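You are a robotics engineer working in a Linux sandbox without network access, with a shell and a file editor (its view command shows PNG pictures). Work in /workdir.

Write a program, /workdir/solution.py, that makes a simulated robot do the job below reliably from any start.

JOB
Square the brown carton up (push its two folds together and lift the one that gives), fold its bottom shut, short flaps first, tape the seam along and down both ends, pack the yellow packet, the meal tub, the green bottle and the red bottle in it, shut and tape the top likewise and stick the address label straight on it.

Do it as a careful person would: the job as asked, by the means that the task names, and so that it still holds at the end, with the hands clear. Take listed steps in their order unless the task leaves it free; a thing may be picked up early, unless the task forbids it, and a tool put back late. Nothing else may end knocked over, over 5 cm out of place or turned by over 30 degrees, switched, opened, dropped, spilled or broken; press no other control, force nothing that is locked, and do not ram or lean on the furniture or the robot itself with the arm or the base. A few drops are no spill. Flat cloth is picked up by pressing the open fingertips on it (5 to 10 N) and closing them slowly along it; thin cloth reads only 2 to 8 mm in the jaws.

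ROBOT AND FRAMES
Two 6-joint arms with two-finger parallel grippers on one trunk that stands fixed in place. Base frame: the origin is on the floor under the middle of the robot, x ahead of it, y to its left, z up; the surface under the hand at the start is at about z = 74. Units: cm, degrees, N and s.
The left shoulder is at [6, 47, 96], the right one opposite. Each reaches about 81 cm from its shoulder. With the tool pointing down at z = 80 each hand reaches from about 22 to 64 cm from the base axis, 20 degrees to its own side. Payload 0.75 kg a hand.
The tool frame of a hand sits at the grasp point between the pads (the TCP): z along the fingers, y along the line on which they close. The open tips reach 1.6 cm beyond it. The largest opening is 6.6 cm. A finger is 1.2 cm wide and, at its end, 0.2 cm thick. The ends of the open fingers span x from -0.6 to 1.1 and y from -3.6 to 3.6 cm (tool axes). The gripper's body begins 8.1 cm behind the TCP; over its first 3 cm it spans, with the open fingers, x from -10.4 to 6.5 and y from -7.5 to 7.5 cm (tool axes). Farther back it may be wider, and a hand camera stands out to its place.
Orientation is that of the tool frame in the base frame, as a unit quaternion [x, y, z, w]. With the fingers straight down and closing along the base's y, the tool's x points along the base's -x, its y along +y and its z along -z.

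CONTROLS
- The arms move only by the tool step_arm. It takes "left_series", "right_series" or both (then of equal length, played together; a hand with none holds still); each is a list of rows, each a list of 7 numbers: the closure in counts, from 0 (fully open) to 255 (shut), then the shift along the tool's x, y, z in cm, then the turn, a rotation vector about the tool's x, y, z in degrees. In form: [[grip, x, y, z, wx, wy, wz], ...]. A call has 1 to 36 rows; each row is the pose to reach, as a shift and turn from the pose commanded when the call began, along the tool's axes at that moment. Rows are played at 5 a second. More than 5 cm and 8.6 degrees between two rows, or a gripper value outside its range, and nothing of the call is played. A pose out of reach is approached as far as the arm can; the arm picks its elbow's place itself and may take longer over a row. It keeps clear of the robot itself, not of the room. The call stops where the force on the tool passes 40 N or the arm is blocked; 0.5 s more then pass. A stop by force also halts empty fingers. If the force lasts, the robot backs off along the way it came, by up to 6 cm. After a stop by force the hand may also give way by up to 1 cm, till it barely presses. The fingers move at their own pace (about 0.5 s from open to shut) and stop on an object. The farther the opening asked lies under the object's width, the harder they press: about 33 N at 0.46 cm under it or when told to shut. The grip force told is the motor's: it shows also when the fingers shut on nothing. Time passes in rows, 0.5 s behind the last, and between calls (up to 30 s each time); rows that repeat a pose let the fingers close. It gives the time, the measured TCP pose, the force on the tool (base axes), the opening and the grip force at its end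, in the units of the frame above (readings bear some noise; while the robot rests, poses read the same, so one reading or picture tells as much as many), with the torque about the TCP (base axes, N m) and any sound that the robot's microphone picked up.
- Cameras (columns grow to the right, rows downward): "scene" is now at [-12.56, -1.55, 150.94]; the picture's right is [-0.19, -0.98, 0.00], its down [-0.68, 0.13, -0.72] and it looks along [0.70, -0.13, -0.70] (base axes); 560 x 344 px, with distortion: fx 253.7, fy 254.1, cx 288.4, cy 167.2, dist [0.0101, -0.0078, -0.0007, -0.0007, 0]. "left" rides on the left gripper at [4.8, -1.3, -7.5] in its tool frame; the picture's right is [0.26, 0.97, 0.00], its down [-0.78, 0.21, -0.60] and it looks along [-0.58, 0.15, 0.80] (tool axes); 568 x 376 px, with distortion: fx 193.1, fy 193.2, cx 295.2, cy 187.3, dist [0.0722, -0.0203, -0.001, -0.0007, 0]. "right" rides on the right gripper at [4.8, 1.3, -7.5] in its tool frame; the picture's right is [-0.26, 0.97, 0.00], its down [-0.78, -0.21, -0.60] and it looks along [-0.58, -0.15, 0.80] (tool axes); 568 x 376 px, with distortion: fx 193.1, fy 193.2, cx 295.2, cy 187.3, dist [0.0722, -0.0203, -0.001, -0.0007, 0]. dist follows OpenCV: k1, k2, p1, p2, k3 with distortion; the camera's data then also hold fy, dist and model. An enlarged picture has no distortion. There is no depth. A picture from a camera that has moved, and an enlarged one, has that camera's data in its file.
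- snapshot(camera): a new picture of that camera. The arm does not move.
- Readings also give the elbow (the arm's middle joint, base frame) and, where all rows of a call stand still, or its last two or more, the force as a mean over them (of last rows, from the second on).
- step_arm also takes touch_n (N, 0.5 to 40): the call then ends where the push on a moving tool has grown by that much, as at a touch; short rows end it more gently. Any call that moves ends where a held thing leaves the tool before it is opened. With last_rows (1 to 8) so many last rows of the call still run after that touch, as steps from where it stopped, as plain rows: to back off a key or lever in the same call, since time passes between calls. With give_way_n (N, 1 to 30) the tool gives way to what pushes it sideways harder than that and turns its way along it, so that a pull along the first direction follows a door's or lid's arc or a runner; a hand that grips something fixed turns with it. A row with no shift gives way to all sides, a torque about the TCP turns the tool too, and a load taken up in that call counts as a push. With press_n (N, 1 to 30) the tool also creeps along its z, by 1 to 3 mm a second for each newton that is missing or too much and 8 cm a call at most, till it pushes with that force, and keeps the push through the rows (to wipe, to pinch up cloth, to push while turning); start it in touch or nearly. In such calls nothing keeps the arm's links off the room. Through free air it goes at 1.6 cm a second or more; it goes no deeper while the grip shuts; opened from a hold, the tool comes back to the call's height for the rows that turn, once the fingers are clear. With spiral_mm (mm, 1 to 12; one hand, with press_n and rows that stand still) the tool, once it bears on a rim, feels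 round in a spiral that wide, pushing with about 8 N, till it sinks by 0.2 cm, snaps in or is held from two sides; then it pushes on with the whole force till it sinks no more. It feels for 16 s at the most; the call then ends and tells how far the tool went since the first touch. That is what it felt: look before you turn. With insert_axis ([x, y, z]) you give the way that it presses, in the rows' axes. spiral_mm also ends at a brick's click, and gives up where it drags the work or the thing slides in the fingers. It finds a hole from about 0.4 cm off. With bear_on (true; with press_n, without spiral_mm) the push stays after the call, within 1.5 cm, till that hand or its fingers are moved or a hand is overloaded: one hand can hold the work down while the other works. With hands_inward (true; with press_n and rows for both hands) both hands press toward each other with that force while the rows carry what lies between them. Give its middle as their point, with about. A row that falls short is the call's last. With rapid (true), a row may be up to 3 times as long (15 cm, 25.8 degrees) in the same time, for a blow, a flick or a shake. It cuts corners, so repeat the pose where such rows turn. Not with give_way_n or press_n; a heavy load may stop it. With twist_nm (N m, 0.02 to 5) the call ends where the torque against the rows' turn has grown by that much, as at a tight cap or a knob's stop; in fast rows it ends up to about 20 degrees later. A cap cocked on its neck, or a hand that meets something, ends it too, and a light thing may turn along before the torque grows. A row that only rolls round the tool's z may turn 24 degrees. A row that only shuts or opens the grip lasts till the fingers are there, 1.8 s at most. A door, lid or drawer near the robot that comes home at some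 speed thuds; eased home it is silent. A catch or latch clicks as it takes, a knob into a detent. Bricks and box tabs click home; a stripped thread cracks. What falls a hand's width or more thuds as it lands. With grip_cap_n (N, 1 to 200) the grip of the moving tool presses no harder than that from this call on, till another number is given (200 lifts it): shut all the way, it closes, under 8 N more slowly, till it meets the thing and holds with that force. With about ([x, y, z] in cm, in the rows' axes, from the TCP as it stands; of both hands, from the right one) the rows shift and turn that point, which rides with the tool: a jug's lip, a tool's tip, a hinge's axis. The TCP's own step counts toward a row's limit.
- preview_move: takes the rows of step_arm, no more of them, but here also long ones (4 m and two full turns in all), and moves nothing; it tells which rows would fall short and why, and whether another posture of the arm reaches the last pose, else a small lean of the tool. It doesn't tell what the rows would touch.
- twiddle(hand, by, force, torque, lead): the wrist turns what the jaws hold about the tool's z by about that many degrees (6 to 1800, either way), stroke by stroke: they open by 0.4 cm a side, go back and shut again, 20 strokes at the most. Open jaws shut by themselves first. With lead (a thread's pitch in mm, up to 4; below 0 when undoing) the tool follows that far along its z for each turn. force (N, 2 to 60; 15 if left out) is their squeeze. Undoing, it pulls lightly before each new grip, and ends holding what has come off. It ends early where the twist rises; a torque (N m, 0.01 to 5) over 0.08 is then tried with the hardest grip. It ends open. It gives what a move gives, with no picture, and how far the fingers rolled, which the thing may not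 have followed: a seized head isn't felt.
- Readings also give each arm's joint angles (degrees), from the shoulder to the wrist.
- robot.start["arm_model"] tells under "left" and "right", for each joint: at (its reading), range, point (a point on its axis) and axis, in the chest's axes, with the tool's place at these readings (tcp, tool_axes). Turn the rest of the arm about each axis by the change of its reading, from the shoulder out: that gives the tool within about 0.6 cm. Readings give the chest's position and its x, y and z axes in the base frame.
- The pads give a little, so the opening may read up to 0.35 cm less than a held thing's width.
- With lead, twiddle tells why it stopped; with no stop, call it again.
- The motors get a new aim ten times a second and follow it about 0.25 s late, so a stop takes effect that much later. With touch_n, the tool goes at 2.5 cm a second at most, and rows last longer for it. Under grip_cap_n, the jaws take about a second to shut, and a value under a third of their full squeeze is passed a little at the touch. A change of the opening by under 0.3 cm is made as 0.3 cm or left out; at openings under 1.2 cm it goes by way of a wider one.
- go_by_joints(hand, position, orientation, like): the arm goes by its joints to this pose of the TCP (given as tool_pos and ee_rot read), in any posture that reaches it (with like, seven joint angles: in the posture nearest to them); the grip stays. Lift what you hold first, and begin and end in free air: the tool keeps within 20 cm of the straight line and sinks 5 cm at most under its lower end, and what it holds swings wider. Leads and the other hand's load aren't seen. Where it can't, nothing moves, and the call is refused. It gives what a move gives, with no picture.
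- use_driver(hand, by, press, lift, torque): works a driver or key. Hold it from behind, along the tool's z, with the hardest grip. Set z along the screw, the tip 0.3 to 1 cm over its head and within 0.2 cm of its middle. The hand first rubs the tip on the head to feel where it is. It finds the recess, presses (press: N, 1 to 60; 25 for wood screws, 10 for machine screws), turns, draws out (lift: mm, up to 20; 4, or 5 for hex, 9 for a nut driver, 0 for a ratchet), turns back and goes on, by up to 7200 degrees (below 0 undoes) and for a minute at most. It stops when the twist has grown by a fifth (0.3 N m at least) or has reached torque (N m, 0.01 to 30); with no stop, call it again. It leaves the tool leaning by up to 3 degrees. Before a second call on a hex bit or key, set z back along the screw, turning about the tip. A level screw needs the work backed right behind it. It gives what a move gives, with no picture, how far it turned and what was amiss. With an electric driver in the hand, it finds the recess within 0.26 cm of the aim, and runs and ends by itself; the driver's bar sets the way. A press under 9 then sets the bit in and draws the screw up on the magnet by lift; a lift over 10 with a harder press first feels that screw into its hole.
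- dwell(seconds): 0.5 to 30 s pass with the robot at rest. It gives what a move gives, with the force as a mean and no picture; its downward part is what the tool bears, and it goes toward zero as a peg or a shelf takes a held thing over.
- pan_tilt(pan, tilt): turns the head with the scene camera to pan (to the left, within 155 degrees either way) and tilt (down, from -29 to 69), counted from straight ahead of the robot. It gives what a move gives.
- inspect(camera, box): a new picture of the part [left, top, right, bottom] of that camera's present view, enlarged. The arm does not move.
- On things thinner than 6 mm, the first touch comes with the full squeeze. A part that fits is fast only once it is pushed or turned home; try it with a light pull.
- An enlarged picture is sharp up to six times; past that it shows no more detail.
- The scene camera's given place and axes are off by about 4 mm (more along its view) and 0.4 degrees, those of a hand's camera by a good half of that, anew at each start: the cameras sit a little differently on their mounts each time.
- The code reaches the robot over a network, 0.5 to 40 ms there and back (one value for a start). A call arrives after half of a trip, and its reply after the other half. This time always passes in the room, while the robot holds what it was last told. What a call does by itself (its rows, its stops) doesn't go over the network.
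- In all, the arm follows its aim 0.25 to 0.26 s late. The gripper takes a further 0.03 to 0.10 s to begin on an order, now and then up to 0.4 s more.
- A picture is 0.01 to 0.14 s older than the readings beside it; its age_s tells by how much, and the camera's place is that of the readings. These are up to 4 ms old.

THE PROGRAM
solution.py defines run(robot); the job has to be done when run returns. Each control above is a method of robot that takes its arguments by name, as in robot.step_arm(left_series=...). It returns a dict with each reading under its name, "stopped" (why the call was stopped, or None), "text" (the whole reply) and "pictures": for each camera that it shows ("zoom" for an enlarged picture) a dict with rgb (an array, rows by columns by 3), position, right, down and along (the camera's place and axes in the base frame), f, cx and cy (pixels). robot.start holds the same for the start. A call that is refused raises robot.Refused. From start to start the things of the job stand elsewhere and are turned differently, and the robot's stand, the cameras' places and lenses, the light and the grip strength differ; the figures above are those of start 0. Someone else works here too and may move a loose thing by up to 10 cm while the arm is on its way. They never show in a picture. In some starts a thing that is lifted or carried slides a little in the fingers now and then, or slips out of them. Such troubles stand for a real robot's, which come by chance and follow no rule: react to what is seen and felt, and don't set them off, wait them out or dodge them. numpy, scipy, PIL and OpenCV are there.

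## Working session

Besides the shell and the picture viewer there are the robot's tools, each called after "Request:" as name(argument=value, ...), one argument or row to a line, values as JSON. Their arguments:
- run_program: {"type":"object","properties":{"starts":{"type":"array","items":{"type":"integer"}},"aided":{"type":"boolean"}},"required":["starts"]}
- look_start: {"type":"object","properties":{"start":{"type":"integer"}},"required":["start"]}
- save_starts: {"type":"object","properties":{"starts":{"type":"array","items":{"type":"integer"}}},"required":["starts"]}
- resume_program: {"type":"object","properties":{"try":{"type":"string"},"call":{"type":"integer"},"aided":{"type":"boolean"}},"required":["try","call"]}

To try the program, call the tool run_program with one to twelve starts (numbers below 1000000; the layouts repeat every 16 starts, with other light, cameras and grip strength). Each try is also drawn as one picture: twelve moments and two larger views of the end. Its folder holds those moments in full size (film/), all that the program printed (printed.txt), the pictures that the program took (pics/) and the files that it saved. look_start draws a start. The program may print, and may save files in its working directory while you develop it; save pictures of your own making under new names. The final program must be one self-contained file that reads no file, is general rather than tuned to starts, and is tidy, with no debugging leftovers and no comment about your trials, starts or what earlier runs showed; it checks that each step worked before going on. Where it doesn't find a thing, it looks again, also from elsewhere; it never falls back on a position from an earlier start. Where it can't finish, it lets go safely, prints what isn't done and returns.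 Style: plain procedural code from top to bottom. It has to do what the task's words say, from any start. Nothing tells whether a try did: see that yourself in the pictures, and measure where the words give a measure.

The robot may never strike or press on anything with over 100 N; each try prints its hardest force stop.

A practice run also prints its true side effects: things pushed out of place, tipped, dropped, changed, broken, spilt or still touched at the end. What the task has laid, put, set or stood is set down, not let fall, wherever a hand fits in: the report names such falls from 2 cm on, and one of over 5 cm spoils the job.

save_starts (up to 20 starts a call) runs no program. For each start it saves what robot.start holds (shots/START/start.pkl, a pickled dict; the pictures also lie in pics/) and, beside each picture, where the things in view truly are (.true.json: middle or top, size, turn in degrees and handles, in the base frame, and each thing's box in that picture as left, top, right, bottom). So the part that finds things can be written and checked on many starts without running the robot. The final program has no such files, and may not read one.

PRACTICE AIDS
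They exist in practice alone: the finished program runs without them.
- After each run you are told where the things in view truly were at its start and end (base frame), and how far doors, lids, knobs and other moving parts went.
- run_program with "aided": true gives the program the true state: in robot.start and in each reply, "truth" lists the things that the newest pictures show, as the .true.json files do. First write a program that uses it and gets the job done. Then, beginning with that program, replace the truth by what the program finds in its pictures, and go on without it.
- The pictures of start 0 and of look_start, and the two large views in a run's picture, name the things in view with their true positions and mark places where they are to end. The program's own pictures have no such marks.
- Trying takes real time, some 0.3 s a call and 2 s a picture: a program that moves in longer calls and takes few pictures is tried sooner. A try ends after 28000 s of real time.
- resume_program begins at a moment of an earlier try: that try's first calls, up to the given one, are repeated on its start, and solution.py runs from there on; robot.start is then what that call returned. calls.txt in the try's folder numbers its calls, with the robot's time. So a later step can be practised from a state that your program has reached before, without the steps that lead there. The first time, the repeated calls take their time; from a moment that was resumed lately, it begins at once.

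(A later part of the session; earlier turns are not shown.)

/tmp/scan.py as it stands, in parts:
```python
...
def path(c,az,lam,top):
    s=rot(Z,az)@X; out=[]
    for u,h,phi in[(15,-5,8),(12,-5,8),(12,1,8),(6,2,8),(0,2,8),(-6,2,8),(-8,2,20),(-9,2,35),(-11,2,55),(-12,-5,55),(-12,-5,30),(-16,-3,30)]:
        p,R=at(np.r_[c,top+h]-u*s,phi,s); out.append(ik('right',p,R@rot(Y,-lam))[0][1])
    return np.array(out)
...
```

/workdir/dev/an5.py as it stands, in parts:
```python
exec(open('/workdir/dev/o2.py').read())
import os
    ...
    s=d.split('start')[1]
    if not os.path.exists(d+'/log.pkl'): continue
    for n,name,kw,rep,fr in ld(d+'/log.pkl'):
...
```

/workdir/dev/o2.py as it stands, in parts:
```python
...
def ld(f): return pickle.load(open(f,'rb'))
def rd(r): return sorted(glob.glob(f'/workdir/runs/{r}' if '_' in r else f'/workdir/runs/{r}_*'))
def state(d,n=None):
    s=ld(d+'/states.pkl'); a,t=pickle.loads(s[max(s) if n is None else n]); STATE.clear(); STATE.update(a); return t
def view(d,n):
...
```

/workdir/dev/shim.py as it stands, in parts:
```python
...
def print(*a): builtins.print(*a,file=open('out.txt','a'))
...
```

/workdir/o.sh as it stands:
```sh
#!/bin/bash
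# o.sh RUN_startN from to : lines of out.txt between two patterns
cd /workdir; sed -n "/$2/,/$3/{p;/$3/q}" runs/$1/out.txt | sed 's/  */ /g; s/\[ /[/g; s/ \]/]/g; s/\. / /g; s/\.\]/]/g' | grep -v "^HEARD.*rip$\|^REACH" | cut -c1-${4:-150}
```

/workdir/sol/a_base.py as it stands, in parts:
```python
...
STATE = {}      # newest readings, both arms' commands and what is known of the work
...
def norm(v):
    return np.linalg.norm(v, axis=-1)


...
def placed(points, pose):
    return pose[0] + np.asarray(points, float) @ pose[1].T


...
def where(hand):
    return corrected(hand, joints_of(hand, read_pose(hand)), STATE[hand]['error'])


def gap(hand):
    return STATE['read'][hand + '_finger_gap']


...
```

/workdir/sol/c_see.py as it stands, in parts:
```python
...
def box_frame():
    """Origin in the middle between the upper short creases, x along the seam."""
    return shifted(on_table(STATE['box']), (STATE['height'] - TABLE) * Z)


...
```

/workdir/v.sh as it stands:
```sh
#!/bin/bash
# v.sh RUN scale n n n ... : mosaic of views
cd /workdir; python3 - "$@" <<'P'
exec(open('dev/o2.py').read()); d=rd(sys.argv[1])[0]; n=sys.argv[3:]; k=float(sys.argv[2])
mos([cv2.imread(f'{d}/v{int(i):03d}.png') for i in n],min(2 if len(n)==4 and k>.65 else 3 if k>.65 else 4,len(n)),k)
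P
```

```bash
cd /workdir && cat sol/e_flaps.py; ./o.sh 080_start19 "MARK square" "Stopped" 175
```

```text
# ---------------------------------------------------------------- folding flaps

def about_crease(pose, point, vector):
    """The pose turned about a crease; point and turn are given in the box frame."""
    return swung(pose, placed(point, box_frame()), box_frame()[1] @ vector)


def flap_point(angle, radius):
    """How far in and how high a fingertip is that folds a flap; it starts near the flap's edge."""
    radius = np.interp(angle, [-20, 0, 45, 80], [6.6, 6.3, radius + .8, radius])
    return radius * np.sin(np.radians(angle)), radius * np.cos(np.radians(angle))


def crease_short_flap(end):
    """Pinches the far (1) or near (-1) short flap and bends it in, since a new crease is stiff."""
    def at(height):
        pose = on_box([end * (LONG + BOARD) / 2, 3.4, height], lean(0, -24, x=-Y))
        return about_crease(pose, end * LONG / 2 * X, -STATE['box'][3] * Z)

    travel('right', backed(at(4.8), 5.5) + (4.5,))
    settle('right')
    move(1.5, right=at(4.8))
    grip(right=0)
    bends = [about_crease(at(4.8), end * LONG / 2 * X, -end * angle * Y) for angle in range(5, 51, 5)]
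    move(right=bends + bends[:3:-1])
    grip(right=4.5)
    move(2, right=backed(goal('right'), 7))


def near_flap(angle, side=5.8, up=0.):
    inward, height = flap_point(angle, 4.5)
    return on_box([inward - LONG / 2, side, height + up], lean(-55, 0, x=-X))


def far_flap(angle, side=2.5, up=0.):
    inward, height = flap_point(angle, 4.5)
    slants = [np.interp(angle, [0, 40, 80], course) for course in ([-5, -18, -8], [-30, -12, -12])]
    return on_box([LONG / 2 - inward, side, height + up], lean(*slants, x=-Y))


def right_flap(angle, up=0.):
    inward, height = flap_point(angle, 5.3)
    return on_box([1.5, inward - SHORT / 2, height + .4 + up], lean(15, -20, x=-Y))


def left_flap(angle, up=0., back=0.):
    inward, height = flap_point(angle, 5)
    return on_box([-5 - back, SHORT / 2 - inward - 2.7, height + .4 + up], lean(-40, 30, x=[-1, .7, 0]))


def is_down(hand, slack=2.):
    return where(hand)[0][2] < goal(hand)[0][2] + slack


def fold_short_flaps():
    """Presses the near flap down with the left hand and the far one with the right hand."""
    for end in (1, -1):
        crease_short_flap(end)
        withdraw('right')
        see_box([20, 0, 10 - 10 * end, 0])
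    mark('creased')
    angles = range(0, 96, 5)
    for _ in range(3):
        move(left=near_flap(-20, up=4) + (OPEN,), right=far_flap(-20, up=3) + (0,))
        steer([dict(left=near_flap(-5), right=far_flap(-5))])
        move(left=list(map(near_flap, angles)), right=list(map(far_flap, angles)))
        sh('95'); tr()
        move(1, right=far_flap(95, .8))
        if all(map(is_down, HANDS)):
            see_box([90, 0, 85, 0])
            return
        move(2, left=near_flap(40, up=8), right=far_flap(40, up=8))
        rest(*HANDS)
        see_box([35, 0, 35, 0])
    require(False, 'the short flaps do not go down')


def hold_flaps_down():
    move(1, left=left_flap(88))
    push('left', -9 * Z)
    move(left=left_flap(88))
    sh('held'); tr()
    require(is_down('left'), 'the left flap does not go down')


def shut_flaps():
    """Folds the short flaps, then the long ones; the left hand is left holding them down.

    Pinched and half folded by the left hand, the left flap keeps both short flaps down
    while the right hand folds the right flap over them.
    """
    fold_short_flaps()
    move(.3, wait=2, left=near_flap(93, (SHORT + BOARD) / 2) + (0,))
    corner = goal('left')
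    push('left', -5 * Z)
    move(left=[about_crease(corner, [0, SHORT / 2, .4], angle * X) for angle in range(4, 49, 4)])
    sh('48'); tr()
    relax('right')
    move(right=[far_flap(60, -1, 8), right_flap(-28, 4) + (5,)])
    see_box([90, 45, 85, 0])
    move(2, right=right_flap(-25))
    hold = where('left')[0], goal('left')[1]
    steer([dict(left=hold, right=right_flap(angle)) for angle in (-8, 0, 10, 20, 30, 40, 50, 62, 75, 88)])
    push('right', -7 * Z)
    move(right=right_flap(88))
    require(is_down('right'), 'the right flap does not go down')
    see_box([90, 45, 90, 90])
    corner = where('left')[0], goal('left')[1]
    relax('left')
    move(left=[about_crease(corner, [0, SHORT / 2, .4], -angle * X) for angle in range(4, 29, 4)])
    grip(left=3.5)
    move(1.5, left=backed(goal('left'), 11))
    move(left=left_flap(-20, 6, 10) + (OPEN,))
    see_box([90, 22, 90, 90])
    move(left=[left_flap(5, 5), left_flap(5)])
    steer([dict(left=left_flap(angle)) for angle in (20, 35, 50, 65, 80, 88)])
    hold_flaps_down()
    relax('right')
    move(2, right=raised(where('right'), 6))
    withdraw('right')
    see_box([90] * 4)


MARK square 96 210.1
 103 lw=89 ton [44.2, -1.4, 87.0] y173 t90
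see [43.2 -9.3 -6.7 -4.1][-13 -1 4 1] err[0.1 -0.3 0.3] 107 ton [44.1, -1.4, 86.9] y173 t90
MARK erect_carton 107 236.5
see [43.1 -10.1 -5.9 -3.8][19 0 3 1] err[-0.2 -0.2 0.1] 117 ton [43.8, -2.2, 86.9] y174 t90
see [43.1 -9.5 -2.5 -0.9][19 1 24 0] err[-0.1 -0.1 0.5] 127 ton [43.5, -1.7, 86.9] y177 t90
MARK creased 127 275.0
95 130 l [36.2 -3.4 93.2] e[0.5 -0 0.7] F[0 -2 6] g6.59 r [49.4 -7.3 94.1] e[-0.1 0.1 1.1] F[0 1 8] g0.0
 130 lb=83 lw=89 rb=96 ton [43.3, -1.4, 86.9] y178 t90
see [42.8 -10 -4.8 -2.9][90 1 86 0] err[-0.1 -0.1 0.1] 132 lb=89 lw=92 rb=96
48 134 l [34.9 -3.2 93.5] e[-0.8 -1.1 0.8] F[-4 9 12] g0.78 r [48.8 -8.5 93.4] e[-0.6 0.6 0.4] F[6 7 3] g0.0
 134 fb=36 lb=120 lw=87 rb=101
see [44.5 -12.1 -12.1 0.2][90 47 85 -14] err[2.9 -0.7 0.9] 136 bb=-11 fb=43 ft=2 lb=83 lw=92 rb=94 ton [43.0, -3.8, 88.4] y167 t90
see [43.9 -11.1 -10.5 -1][90 51 90 90] err[1.5 -0.5 0.5] 149 bb=-20 bt=-4 fb=47 lb=112 lw=92 rb=93 ton [43.6, -3.0, 87.7] y169 t90
see [40.8 -10.3 -30.9 -6.4][90 5 85 88] err[0.3 -1.7 -20.9] 154 bb=-3 bt=6 fb=18 lb=119 lw=87 rb=75 ton [42.4, -1.5, 91.8] y170 t106
held 163 l [36.7 -6.7 96.1] e[0.7 0.4 2.4] F[0 14 29] g6.62 r [46.2 -16.6 92.2] e[0.4 -1.7 -1.7] F[3 -6 8] g5.0
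 163 bt=14 fb=16 lb=115 lt=2 lw=87 rb=70 ton [43.6, -5.3, 88.6] y174 t99
Stopped: the left flap does not go down Not done: shutting and taping the bottom, turning the carton over, packing, shutting and taping the top, sticking the label on.
```

```bash
cd /workdir && for s in 16 17 18 22 25 29 30; do grep -A1 "^48 " runs/080_start$s/out.txt | grep -v '^--' | paste - - | sed -E 's/ r \[.*g0.0//; s/ ton.*//; s/  */ /g' | sed "s/^/$s /"; done; ./v.sh 080_start19 .9 132 136
```

```text
16 48 154 l [34.8 -1.4 93.3] e[-0.1 -0.8 0.7] F[-1 6 11] g0.36	 154 fb=40 lb=93 lw=88 rb=89
16 48 393 l [36.1 -1.5 85.9] e[-0.1 -0.9 0.6] F[-2 7 14] g0.3	 393 bt=-7 ft=41 lb=89 lt=91 lw=88 rb=89 rt=86
17 48 137 l [36.1 -2.2 93.4] e[-0.1 -0.5 0.7] F[-2 8 11] g0.39	 137 fb=37 lb=90 lw=87 rb=89
17 48 377 l [36.3 -0.8 86. ] e[-0.1 -0.6 0.7] F[-3 9 13] g0.3	 377 bt=-5 ft=40 lb=89 lt=91 lw=87 rb=89 rt=86
18 48 136 l [37.3 -2.9 93.5] e[-0.3 -0.7 0.8] F[-5 9 12] g0.41	 136 fb=37 lb=87 lw=88 rb=89
22 48 136 l [34.6 -2.1 93.7] e[-0.2 -0.6 1. ] F[-4 9 11] g0.54	 136 fb=37 lb=106 lw=87 rb=95
25 48 135 l [35.9 -1.7 93.4] e[-0.3 -0.6 0.7] F[-2 8 12] g0.39	 135 fb=38 lb=90 lw=87 rb=90
29 48 136 l [36.8 -1.7 93.3] e[-0.1 -0.5 0.7] F[-2 6 10] g0.4	 136 fb=37 lb=90 lw=89 rb=91
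30 48 134 l [34.8 -4.5 93.5] e[ 0.1 -0.3 0.8] F[ 1 -3 10] g0.54	 134 fb=34 lb=97 lw=89 rb=91
```

View /workdir/pics/m.png

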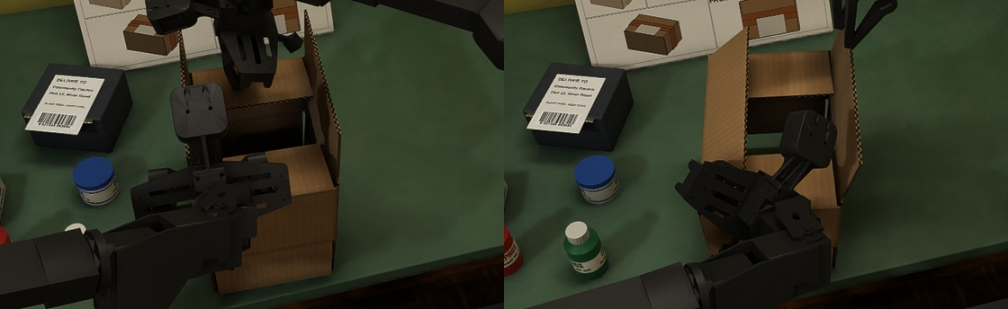

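```bash
cd /workdir && cat > dev/an6.py <<'P'
exec(open('/workdir/dev/o2.py').read())
import os
rows=[]
for d in sorted(glob.glob('/workdir/runs/07[4-9]*')+glob.glob('/workdir/runs/08*')):
    if not os.path.exists(d+'/log.pkl'): continue
    ns=[int(l.split()[1]) for l in open(d+'/out.txt') if l.startswith('48 ')]
    S=ld(d+'/states.pkl')
    for n in ns:
        o=[]
        for k in (n-2,n-1,n):
            a,T=pickle.loads(S[k]); STATE.update(a); c,C=box_frame()
            tb='top' if STATE['taped'] else 'bottom'
            tip=C.T@(placed([.25,0,1.6],where('left'))-c)
            e=T[f'brown carton left {tb} flap']
            o.append(f"{tip.round(1)} {e['now']:.0f}{'*'*(e['n']<k)} w{T['brown carton left wall']['now']:.0f} g{gap('left')}")
        if tb=='bottom': rows.append((gap('left'),d[-11:]+' '+' | '.join(o)))
for r in sorted(rows): print(' '.join(r[1].split()).replace('[ ','[').replace('. ',' '))
P
python3 dev/an6.py
```

```text
/074_start8 [-6 6.1 0.3] 84 w91 g6.59 | [-6.3 7.5 0 ] 84 w90 g0.26 | [-6.6 7.3 0.8] 88 w90 g0.32
074_start12 [-6.2 6 0.3] 86 w88 g6.59 | [-6.3 7.6 -0 ] 85 w88 g0.29 | [-6.9 7.2 0.9] 87 w89 g0.32
/074_start4 [-5.8 6.2 0.3] 89 w88 g6.61 | [-6.3 7.5 -0.1] 89 w87 g0.24 | [-6.7 7.3 0.7] 88 w88 g0.35
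/074_start9 [-6.1 6 0.3] 90 w88 g6.6 | [-6.3 7.4 -0 ] 90 w88 g0.26 | [-6.7 7.2 0.8] 92 w88 g0.35
078_start12 [-6.2 6 0.3] 86 w91 g6.59 | [-6.3 7.5 -0 ] 86 w90 g0.29 | [-6.5 7.4 0.9] 87 w89 g0.36
080_start16 [-5.9 6 0 ] 91 w91 g6.6 | [-6.3 7.5 -0.1] 91 w89 g0.27 | [-6.5 7.3 0.8] 93 w89 g0.36
/078_start9 [-6.3 6 0.3] 88 w91 g6.6 | [-6.4 7.4 -0 ] 88 w90 g0.26 | [-6.5 7.5 0.8] 91 w88 g0.37
076_start11 [-6 6.3 0.3] 89 w90 g6.55 | [-6.3 7.6 0.1] 89 w90 g0.3 | [-6.5 7.7 0.7] 91 w89 g0.37
078_start11 [-6.1 6.1 0.4] 90 w91 g6.59 | [-6.2 7.5 0.1] 90 w90 g0.26 | [-6.3 7.5 1 ] 91 w89 g0.37
080_start17 [-6.2 6.2 0.3] 90 w90 g6.6 | [-6.3 7.5 -0 ] 90 w89 g0.25 | [-6.5 7.6 0.8] 91 w88 g0.39
080_start25 [-6.5 6.1 0.2] 88 w91 g6.55 | [-6.5 7.4 -0.1] 88 w89 g0.25 | [-6.7 7.4 0.8] 90 w87 g0.39
080_start29 [-6.3 6.2 0.4] 90 w91 g6.59 | [-6.4 7.6 0.1] 90 w90 g0.29 | [-6.5 7.5 0.8] 90 w89 g0.4
080_start18 [-6.2 6.2 0.5] 86 w91 g6.61 | [-6.4 7.4 0.2] 86 w89 g0.29 | [-6.7 7.2 0.9] 88 w88 g0.41
/076_start9 [-6.4 6 0.1] 89 w91 g6.6 | [-6.4 7.4 -0.2] 88 w89 g0.26 | [-6.6 7.4 0.8] 93 w88 g0.42
078_start14 [-6.2 6.3 0.3] 87 w90 g6.6 | [-6.3 7.6 -0 ] 87 w89 g0.26 | [-6.7 7.4 0.9] 93 w88 g0.43
/076_start7 [-6.2 6.2 0.1] 87 w92 g6.58 | [-6.3 7.5 -0.1] 87 w91 g0.26 | [-6.5 7.6 0.6] 93 w89 g0.48
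078_start10 [-6.1 6.1 0.2] 88 w92 g6.59 | [-6.3 7.5 -0.2] 88 w91 g0.27 | [-6.7 7.4 0.8] 96 w89 g0.49
080_start22 [-6 6.3 0.4] 89 w92 g6.6 | [-6.2 7.5 0 ] 89 w90 g0.26 | [-6.6 7.4 1.1] 107 w87 g0.54
080_start30 [-6.3 5.9 0.4] 86 w91 g6.59 | [-6.5 7.5 -0.1] 86 w90 g0.25 | [-6.3 7.6 0.9] 98 w89 g0.54
076_start10 [-5.7 6.4 0.2] 98 w90 g6.59 | [-6.1 7.7 -0.1] 98 w90 g0.27 | [-6.5 7.7 0.8] 112 w87 g0.57
076_start15 [-6.2 6 0.3] 94 w91 g6.59 | [-6.3 7.6 -0.1] 94 w89 g0.28 | [-6.6 7.5 0.9] 112 w87 g0.6
080_start19 [-6 6.1 0.3] 90 w92 g6.59 | [-6.2 7.5 -0.2] 90 w90 g0.26 | [-7.2 6.9 0.9] 121 w87 g0.78
074_start14 [-6.4 5.9 0.2] 72 w88 g6.6 | [-6.3 7.5 -0.1] 72 w87 g0.26 | [-7.7 5.9 2.9] 73 w93 g1.0
```

```bash
cd /workdir && ./o.sh 080_start29 "MARK shut" "Stopped" 135 | grep -v "NOTE slip\|^see\|^HEARD" | sed 's/ phi.*inh/ inh/; s/ t [0-9]* / /' ; python3 dev/an4.py 080_start29 080_start18; python3 - <<'P'
exec(open('/workdir/dev/o2.py').read())
for s in 16,17,18,22,25,29,30:
    d=rd(f'080_start{s}')[0]; n=int([l for l in open(d+'/out.txt') if 'MARK gun' in l][0].split()[2]); state(d,n); print(s,STATE['read']['right_gripper_force'],end='; ')
P
```

```text
MARK shut 169 330.9
hover 173 tape gun [48.1 -68.2 -6.2] err [-0.6 0.2] 1
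MARK gun 180 351.9
(12.5, -3.3, 11, -5, 0) 185 rol [8.8 -0 -4] inh [0.7 1.3 -1] box [0.3 0.1 0.7] F [15 4 -6] T -0.8 g 2.42 
(12.5, 0.5, 11, -6, 2) 187 rol [8.1 0.2 0] inh [0.6 1.5 -1] box [0.3 0.1 0.7] F [5 1 -10] T -0.64 g 2.48 
(12.5, -3.3, 11, -6, 0) 192 rol [8.2 0.3 -3.1] inh [1.2 1.6 -1.4] box [0.3 0.1 0.7] F [16 5 -5] T -0.82 g 2.46 rip
(12.5, 0.5, 11, -7, 2) 194 rol [7.5 0.4 1.1] inh [1.1 1.8 -1.4] box [0.3 0.1 0.7] F [6 0 -10] T -0.75 g 2.52 rip
(10.5, 3, 11, -2, 0) 195 rol [8.6 0.7 3.7] inh [2 0.3 -1.8] box [0.3 0.1 0.7] F [11 6 1] T 0.13 g 2.18 
(3, 1.7, 11, -1, -10) 196 rol [2.6 0.3 3.5] inh [1.9 0.6 -1.4] box [0.3 0.1 0.7] F [7 3 11] T -0.24 g 2.18 rip, rip, rip
(-3, 1.7, 12, -1, -10) 200 rol [-3.8 0 3.6] inh [1.9 0.5 -1.5] box [0.3 0.2 0.7] F [7 3 5] T -0.05 g 2.18 rip
(-9, 1.7, 14, -1, -10) 202 rol [-10 -0 3.6] inh [2 0.5 -1.5] box [0.3 0.2 0.7] F [6 4 5] T -0.08 g 2.18 rip, rip
(-13.5, 1.7, 18, -1, -9) 203 rol [-15.3 -0.4 1.9] inh [2 0.4 -1.4] box [0.3 0.2 0.7] F [6 7 -3] T 0.2 g 2.18 
(-14, -1.6, 54, 0, -2) 204 rol [-14.6 1.2 1.1] inh [2.3 0.1 -1.3] box [0.3 0.2 0.7] F [1 0 1] T 0.42 g 2.18 
(-12.5, -1.6, 54, 5.5, -1) 206 rol [-10.8 -0.5 2.6] inh [2.8 -1.6 -1.4] box [0.3 0.2 0.7] F [-4 -6 -5] T 0.83 g 2.6 
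(-12.5, -1.6, 54, 7, -1) 208 rol [-10.1 -0.2 3.2] inh [2.9 -2.1 -1.4] box [0.3 0.2 0.7] F [-5 -6 -4] T 1.01 g 2.73 
(-12.5, -3.7, 54, 8.6, -2) 209 rol [-9.9 -0.2 1.4] inh [2.9 -2.2 -1.4] box [0.3 0.2 0.7] F [-3 1 1] T 1.08 g 2.77 snap, rip
(-12.5, -3.7, 38, 6, -1) 210 rol [-8.8 -0.5 0.5] inh [2.8 -2.1 -1.4] box [0.3 0.2 0.7] F [0 1 -10] T 0.23 g 2.79 snap
laid 218 rol [25.4 -63.6 -18.7] inh [2.7 0.4 0.2] box [0.3 0.2 0.7] F [1 -1 3] T 0.07 g 2.18 
MARK taped 223 425.4
NOTE tint 224 [11 11 11 11 12 12 12 12 12 12 12]
NOTE tint 224 [0 0 10]
NOTE tint 226 [3 4 4]
held 231 l [37.5 -7.7 93.9] e[-0.2 0.1 0.2] F[0 0 13] g6.59 r [30.2 -53.5 103.5] e[-0.2 0.1 -0.2] F[5 0 2] g6.57
 231 bb=90 fb=90 lb=90 lw=89 rb=90 ton [44.7, -1.3, 86.9] y174 t90
hover 235 tape gun [50.2 -68.4 -5.9] err [-0.6 0.1] 1
MARK gun 242 462.0
(12.5, -3.3, 11, -5, 0) 247 rol [8.9 -0.2 -3.7] inh [0.6 1.4 -1.2] box [0.4 -0 0.9] F [10 4 -6] T -0.7 g 2.44 
(12.5, 0.5, 11, -6, 2) 249 rol [8.2 0.1 0.4] inh [0.6 1.5 -1.2] box [0.4 -0 0.9] F [5 0 -9] T -0.66 g 2.48 
(12.5, -3.3, 11, -6, 0) 254 rol [8.3 0.2 -3.1] inh [1.3 1.6 -1.9] box [0.4 -0 0.9] F [12 3 -4] T -0.83 g 2.48 
(12.5, 0.5, 11, -7, 2) 256 rol [7.5 0.4 1] inh [1.2 1.8 -1.9] box [0.4 -0.1 0.9] F [9 2 -8] T -0.72 g 2.54 rip
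(10.5, 3, 11, -2, 0) 257 rol [9.4 0.1 3.2] inh [1.7 1 -2.3] box [0.4 -0.1 0.9] F [14 5 -1] T -0.18 g 2.29 
(3, 1.7, 11, -1, -10) 258 rol [4.3 -1.7 0] inh [1.2 2.7 -2.2] box [0.3 -0.1 0.9] F [17 6 -3] T -0.9 g 2.88 rip, rip, rip
Stopped: the tape gun is caught at the far edge Not done: shutting and taping the bottom, turning the carton over, packing, shutting an

080_start29 185 v [-1.  7. 11.] [-0.1 -5.3] [-0.  -1.4] [-0.3 -5.1]r [ 0.2 -1.1]r [1.2 1.7] [-0.2  1.7]rrr [-0.3  0.1] [ 1.2 -0. ] 
080_start29 247 v [-1. 10. 11.] [ 0.5 -5. ] [ 0.4 -1. ] [ 0.6 -5.3] [ 1.  -1.4]r [1.3 1.1] [-1.  -0.8]rrr 
080_start18 185 v [ 1.  4. 11.] [ 0.  -4.4]r [ 0.1 -0.6]r [0.7 1.7] [-0.1  1.6]rrr [-0.3  1.7]r [-0.3  1.6]rr [-0.5 -2.5] [-0.4 -2.7]r 
080_start18 240 v [-1.  4. 10.] [-0.3 -4.4]r [-0.1 -0.7]rr [0.7 1.7] [-0.3  1.6]rrr [-0.1  1.7]r [-0.   1.6]rr [ 0.  -2.5] [ 0.2 -2.6]r 
080_start18 295 v [ 2.  5. 10.] [-0.  -4.6]r [ 0.1 -0.6]r [1.1 1.8] [-0.1  1.7]rrr [-0.   1.7]r [-0.   1.6]rr [ 0.6 -3.3] [ 0.6 -3.5]r 16 28.4; 17 32.9; 18 22.4; 22 29.3; 25 33.2; 29 20.5; 30 33.0; 
```

```bash
cd /workdir; for d in runs/078* runs/079* runs/080*; do grep -E "^\(10.5|^\(3, 1.7" $d/out.txt | sed -E 's/^\((10.5, .|3).* rol \[ *[-0-9.]+ +[-0-9.]+ +([-0-9.]+) *\].*inh \[ *([-0-9.]+).* T ([-0-9.]+) g ([0-9.]+).*/h\2 s\3 T\4 g\5/' | paste -d'|' - - | sed -E 's/^h[0-9.]+ s[0-9.]+ //; s/ T[-0-9.]+ g[0-9.]+$//' | tr '\n' ';' ; done
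```

```text
T0.18 g2.17|h2.2 s0.4;T0.21 g2.17|h2.2 s0.4;T0.17 g2.17|h2.2 s0.3;T0.15 g2.18|h2.2 s0.5;T0.13 g2.18|h2.6 s0.9;T0.12 g2.18|h2.8 s1.2;T0.13 g2.19|h2.2 s0.4;T0.16 g2.19|h2.1 s0.5;T0.16 g2.19|h1.9 s0.2;T0.17 g2.17|h2.2 s0.5;T0.14 g2.17|h2. s0.5;T0.15 g2.17|h2.1 s0.6;T0.13 g2.18|h2.2 s0.6;T0.17 g2.18|h2.3 s0.7;T0.15 g2.18|h2.2 s0.6;T0.13 g2.19|h2.5 s0.7;T0.14 g2.16|h2.1 s0.4;T0.26 g2.16|h2.5 s0.8;T0.13 g2.16|h2.1 s0.6;T0.14 g2.16|h2.1 s0.5;T0.17 g2.17|h2.1 s0.5;T0.2 g2.17|h2.1 s0.5;T0.15 g2.17|h2.4 s0.8;T0.16 g2.18|h2.4 s0.7;T0.16 g2.16|h2.5 s0.8;T0.26 g2.16|h2.3 s0.6;T0.14 g2.16|h2.3 s0.7;T0.13 g2.18|h3.5 s1.9;T-0.18 g2.29|h0. s1.2;T0.19 g2.16|h2. s0.4;
```

```bash
cd /workdir && python3 - <<'P'
exec(open('/workdir/dev/o2.py').read())
import os
for d in sorted(glob.glob('/workdir/runs/0[678]*')):
    if not os.path.exists(d+'/log.pkl'): continue
    L=ld(d+'/log.pkl')
    for e in L:
        if len(e)<5: break
        n,name,kw,rep,fr=e
        if ('left the tool' in (rep.get('stopped') or '') and not any(k in ' '.join(fr) for k in ('overbend','open_carton'))) or 'thud' in (rep.get('heard') or ''):
            print(d[-11:],n,[f.split(':')[0] for f in fr if 'send_rows' not in f][-2:],(rep.get('stopped') or '')[:100],rep.get('heard'),rep['left_tool_pos'])
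P
```

```text
/071_start2 80 ['open_carton', 'rest']  thud [29.39, 53.4, 103.08]
/071_start4 80 ['open_carton', 'rest']  thud [30.0, 52.98, 103.53]
/071_start4 171 ['square_up', 'roll_fold']  thud [30.03, 53.26, 104.0]
/071_start4 173 ['square_up', 'roll_fold']  thud, thud [30.03, 53.26, 104.0]
/071_start7 81 ['open_carton', 'rest']  thud [30.56, 53.58, 103.27]
/072_start2 88 ['overbend_walls', 'roll']  thud [42.81, 2.35, 94.07]
076_start15 292 ['pack', 'put_in'] stopped in row 6 (left hand): the held thing left the tool; the commanded pose is now the measured o None [36.15, 10.62, 92.86]
079_start12 209 ['tape_near_end', 'roll_tape'] stopped in row 31 (right hand): the held thing left the tool; the commanded pose is now the measured None [41.19, -2.47, 94.31]
079_start12 210 ['tape_near_end', 'roll_tape']  thud [41.15, -2.41, 94.28]
```

```bash
cd /workdir && python3 - <<'P'
exec(open('/workdir/dev/o2.py').read())
d=rd('076_start15')[0]
L=ld(d+'/log.pkl')
for n,name,kw,rep,fr in L[289:302]:
    T=state(d,n); t=T['meal tub']; print(n,name,fr[-2:][0],where('left')[0].round(1),gap('left'),t['centre'],t['tilt'],t['n'],rep.get('heard'))
P
./o.sh 076_start15 "MARK spread" "MARK packed" 100 | grep -v "^see\|clear"
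```

```text
290 step_arm pick:1352 [36.4 11.8 82.4] 4.51 [35.5, -8.4, 76.9] 7 290 None
291 step_arm grip:274 [36.5 11.7 82.7] 2.62 [35.5, -8.4, 76.9] 7 291 None
292 step_arm put_in:1369 [36.3 11.9 92.4] 0.0 [35.5, -8.4, 76.9] 7 292 None
293 step_arm put_in:1369 [ 43.2  -8.1 103.9] 0.0 [35.5, -8.4, 76.9] 7 293 None
294 step_arm grip:274 [ 43.3  -8.2 104. ] 6.57 [35.5, -8.4, 76.9] 7 294 None
295 step_arm pack:1405 [ 43.3  -8.2 104. ] 6.57 [35.5, -8.4, 76.9] 7 295 None
296 step_arm rest:298 [ 30.5  53.5 103.1] 6.57 [35.5, -8.4, 76.9] 7 296 None
297 snapshot pick:1342 [ 30.5  53.5 103.1] 6.57 [35.5, -8.4, 76.9] 7 297 None
298 snapshot find:638 [ 30.5  53.5 103.1] 6.57 [35.5, -8.4, 76.9] 7 298 None
299 inspect find:640 [ 30.5  53.5 103.1] 6.57 [35.5, -8.4, 76.9] 7 299 None
300 step_arm travel:307 [36.5 11.4 91.2] 6.57 [35.5, -8.4, 76.9] 7 300 None
301 snapshot hover:655 [36.5 11.4 91.2] 6.57 [35.5, -8.4, 76.9] 7 301 None
302 step_arm pick:1349 [36.5 11.4 85.9] 4.48 [35.5, -8.4, 76.9] 7 302 None
MARK spread 241 493.2
hover 246 yellow packet [37.9 28.8 130.6] err [-0.4 -0.1] 2
pick 249 l [38.1 28.8 76.8] e[0.2 0 0.1] F[-3 4 2] g6.43
in 254 l [40.3 -7.6 82.1] e[0 -0 0.1] F[-5 7 2] g4.31
down 255 l [40.1 -7.4 77.5] e[-0.1 0.1 0.1] F[-2 2 3] g4.31
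hover 267 meal tub [45.4 12.2 0] err [-0.9 0.1] 0
pick 271 l [45.4 12.2 77.8] e[-0.1 -0.1 0.1] F[-4 2 2] g6.6
in 275 l [34.5 -8.7 83.2] e[0.2 -0 0.2] F[0 0 2] g5.05
down 276 l [34.2 -8.6 78.7] e[-0.1 0 0.3] F[1 0 2] g5.05
hover 288 green bottle [36.3 11.9 0] err [-0.6 0.3] 0
pick 290 l [36.4 11.8 82.4] e[0.1 -0 0] F[1 -1 2] g4.51
hover 301 green bottle [36.5 11.3 0] err [-0.5 0.2] 0
pick 303 l [36.4 11.3 82.3] e[-0.1 -0.1 -0.1] F[1 0 2] g4.48
in 307 l [46 -9.1 87.6] e[0.3 0.2 -0] F[-8 13 -1] g2.48
down 308 l [46.1 -9.2 83.9] e[0.4 0 0.8] F[2 -4 8] g2.48
hover 320 red bottle [49.3 22.9 0] err [-0.5 0.3] 0
pick 324 l [49.4 22.7 82.8] e[0.1 -0.1 0.3] F[1 1 4] g4.55
in 330 l [29.3 -6 87.8] e[0.1 -0.1 0.1] F[1 -1 2] g2.49
down 331 l [29.1 -5.6 83.5] e[-0.1 0.3 0.3] F[4 -8 11] g2.49
MARK packed 338 653.5
```

```bash
cd /workdir && cat > dev/an7.py <<'P'
exec(open('/workdir/dev/o2.py').read())
import os
for d in sorted(glob.glob('/workdir/runs/'+sys.argv[1]+'*')):
    if not os.path.exists(d+'/log.pkl'): continue
    last={}
    for e in ld(d+'/log.pkl'):
        if len(e)<5: break
        n,name,kw,rep,fr=e; f=' '.join(fr)
        for t in rep.get('truth') or []:
            k=t['name']; c=np.array(t['centre'])
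            own={'brown carton':('slide_carton','stand_up','turn_over','spread_box','return_box','roll','open_carton'),'red tape gun':('_gun','tape_'),'address label':('label',),'label feeder':()}.get(k,('put_in',) if 'carton' not in k else ('',))
            if k in last and norm(c-last[k][0])>3 and abs(c-last[k][0])[2]<.3 and (not any(o in f for o in own) or 'hover' in f or 'approach' in f or 'travel' in f) and n-last[k][1]<4 and 'carton ' not in k: print(d[-11:],n,k,last[k][0],c,[x.split(':')[0] for x in fr][-3:-1])
            last[k]=c,n
P
python3 dev/an7.py '0[78]'
```

```text
/070_start0 462 brown carton [41.3 -0.9 79.5] [44.5  1.  79.5] ['lay_label']Traceback (most recent call last):
  File "/workdir/dev/an7.py", line 10, in <module>
    k=t['name']; c=np.array(t['centre'])
                            ~^^^^^^^^^^
KeyError: 'centre'
```

```bash
cd /workdir && sed -i "s/np.array(t\['centre'\])/np.array(t.get('centre',[0,0,0]))/" dev/an7.py && python3 dev/an7.py '0[78]'
```

```text
/070_start0 462 brown carton [41.3 -0.9 79.5] [44.5  1.  79.5] ['lay_label']
/071_start1 65 brown carton [47.8 -8.  74.2] [ 44.1 -18.1  74.2] ['square_up', 'slide_flat_carton']
/071_start1 212 brown carton [48.3 -8.  85.4] [49.7 -3.9 85.4] ['pinch', 'travel']
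/071_start2 65 brown carton [44.  -4.8 74.2] [ 43.2 -17.9  74.3] ['square_up', 'slide_flat_carton']
/071_start3 65 brown carton [50.5 -6.  74.2] [ 44.1 -18.3  74.2] ['square_up', 'slide_flat_carton']
/071_start3 212 brown carton [44.4 -7.9 85.4] [45.5 -4.  85.4] ['pinch', 'travel']
/071_start4 65 brown carton [49.9 -6.4 74.2] [ 43.2 -18.3  74.2] ['square_up', 'slide_flat_carton']
/071_start4 152 green bottle [48.4 18.5 78.2] [48.2 23.4 78.2] ['overbend_walls', 'roll_fold']
/071_start4 152 red bottle [40.3 17.8 78.2] [40.1 22.9 78.2] ['overbend_walls', 'roll_fold']
/071_start4 153 green bottle [48.2 23.4 78.2] [48.2 26.7 78.2] ['overbend_walls', 'roll_fold']
/071_start4 153 red bottle [40.1 22.9 78.2] [40.  26.2 78.2] ['overbend_walls', 'roll_fold']
/071_start4 154 yellow packet [42.9 29.4 75.8] [42.8 34.5 75.7] ['overbend_walls', 'roll_fold']
/071_start4 154 green bottle [48.2 26.7 78.2] [48.1 31.8 78.2] ['overbend_walls', 'roll_fold']
/071_start4 154 red bottle [40.  26.2 78.2] [39.7 31.5 78.2] ['overbend_walls', 'roll_fold']
/071_start5 65 brown carton [42.6 -6.2 74.2] [ 44.9 -18.1  74.2] ['square_up', 'slide_flat_carton']
/071_start5 255 meal tub [48.8 13.2 76.2] [54.9  8.6 76.2] ['pack', 'pick']
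/071_start5 334 yellow packet [40.8 -8.4 76.4] [ 45.8 -12.6  76.4] ['return_box', 'move_both']
/071_start5 334 meal tub [35.3 -8.9 76.9] [ 40.2 -13.   77. ] ['return_box', 'move_both']
/071_start5 334 green bottle [45.9 -9.7 79. ] [ 50.8 -14.1  79. ] ['return_box', 'move_both']
/071_start5 334 red bottle [29.7 -6.3 79. ] [ 34.7 -10.2  79.1] ['return_box', 'move_both']
/071_start7 66 brown carton [50.  -4.  74.2] [ 43.7 -18.5  74.3] ['square_up', 'slide_flat_carton']
/072_start2 158 brown carton [ 45.6 -18.   77.4] [ 43.8 -14.7  77.7] ['square_up', 'overbend_walls']
/074_start4 334 yellow packet [40.4 -7.9 76.4] [ 44.8 -12.8  76.4] ['return_box', 'move_both']
/074_start4 334 meal tub [34.5 -8.  76.9] [ 38.9 -12.2  76.9] ['return_box', 'move_both']
/074_start4 334 green bottle [45.8 -8.6 79. ] [ 50.  -14.2  79. ] ['return_box', 'move_both']
/074_start4 334 red bottle [29.  -5.5 79. ] [33.7 -9.1 79.1] ['return_box', 'move_both']
/074_start8 329 yellow packet [40.4 -8.  76.4] [ 44.8 -12.8  76.4] ['return_box', 'move_both']
/074_start8 329 meal tub [34.4 -8.2 76.9] [ 38.8 -12.5  77. ] ['return_box', 'move_both']
/074_start8 329 green bottle [45.2 -8.5 79. ] [ 49.5 -13.9  79. ] ['return_box', 'move_both']
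/074_start8 329 red bottle [29.2 -5.7 79. ] [33.8 -9.4 79. ] ['return_box', 'move_both']
/074_start9 183 brown carton [42.8 -0.5 87. ] [29.1  1.3 86.9] ['seal', 'tape_seam']
076_start11 336 yellow packet [40.8 -6.8 76.4] [ 45.3 -12.   76.4] ['return_box', 'move_both']
076_start11 336 meal tub [35.1 -7.3 76.9] [ 39.5 -11.9  77. ] ['return_box', 'move_both']
076_start11 336 green bottle [46.1 -7.6 79. ] [ 50.5 -13.4  79. ] ['return_box', 'move_both']
076_start11 336 red bottle [29.7 -5.  79. ] [34.5 -9.1 79.1] ['return_box', 'move_both']
076_start11 419 brown carton [43.4 -0.9 79.5] [40.9  3.  79.5] ['seal', 'tape_seam']
076_start11 419 yellow packet [ 44.5 -11.9  76.3] [38.6 -7.7 76.3] ['seal', 'tape_seam']
076_start11 419 meal tub [ 38.9 -11.9  76.9] [33.4 -6.2 76.9] ['seal', 'tape_seam']
076_start11 419 red bottle [33.8 -8.7 79. ] [29.2 -1.6 79. ] ['seal', 'tape_seam']
076_start15 348 yellow packet [40.9 -8.2 76.4] [ 45.7 -13.2  76.7] ['return_box', 'move_both']
076_start15 348 meal tub [35.5 -8.4 76.9] [ 40.3 -12.8  77.2] ['return_box', 'move_both']
076_start15 348 green bottle [46.6 -9.4 79. ] [ 51.2 -14.9  79.3] ['return_box', 'move_both']
076_start15 348 red bottle [29.9 -5.9 79. ] [35.  -9.7 79.3] ['return_box', 'move_both']
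/076_start7 334 yellow packet [40.3 -7.4 76.4] [ 44.9 -12.6  76.4] ['return_box', 'move_both']
/076_start7 334 meal tub [34.6 -7.8 76.9] [ 39.3 -12.4  77. ] ['return_box', 'move_both']
/076_start7 334 green bottle [46.3 -9.  79. ] [ 50.8 -14.9  79. ] ['return_box', 'move_both']
/076_start7 334 red bottle [29.3 -5.4 79. ] [34.3 -9.4 79.1] ['return_box', 'move_both']
/078_start9 89 brown carton [ 44.4 -16.9  74.2] [44.2 -8.4 74.2] ['square_up', 'overbend_walls']
080_start22 258 yellow packet [54.6 31.7 75.7] [61.7 27.1 75.7] ['pack', 'pick']
080_start29 259 brown carton [44.6 -1.3 86.9] [30.1  0.4 86.9] ['let_go']
```

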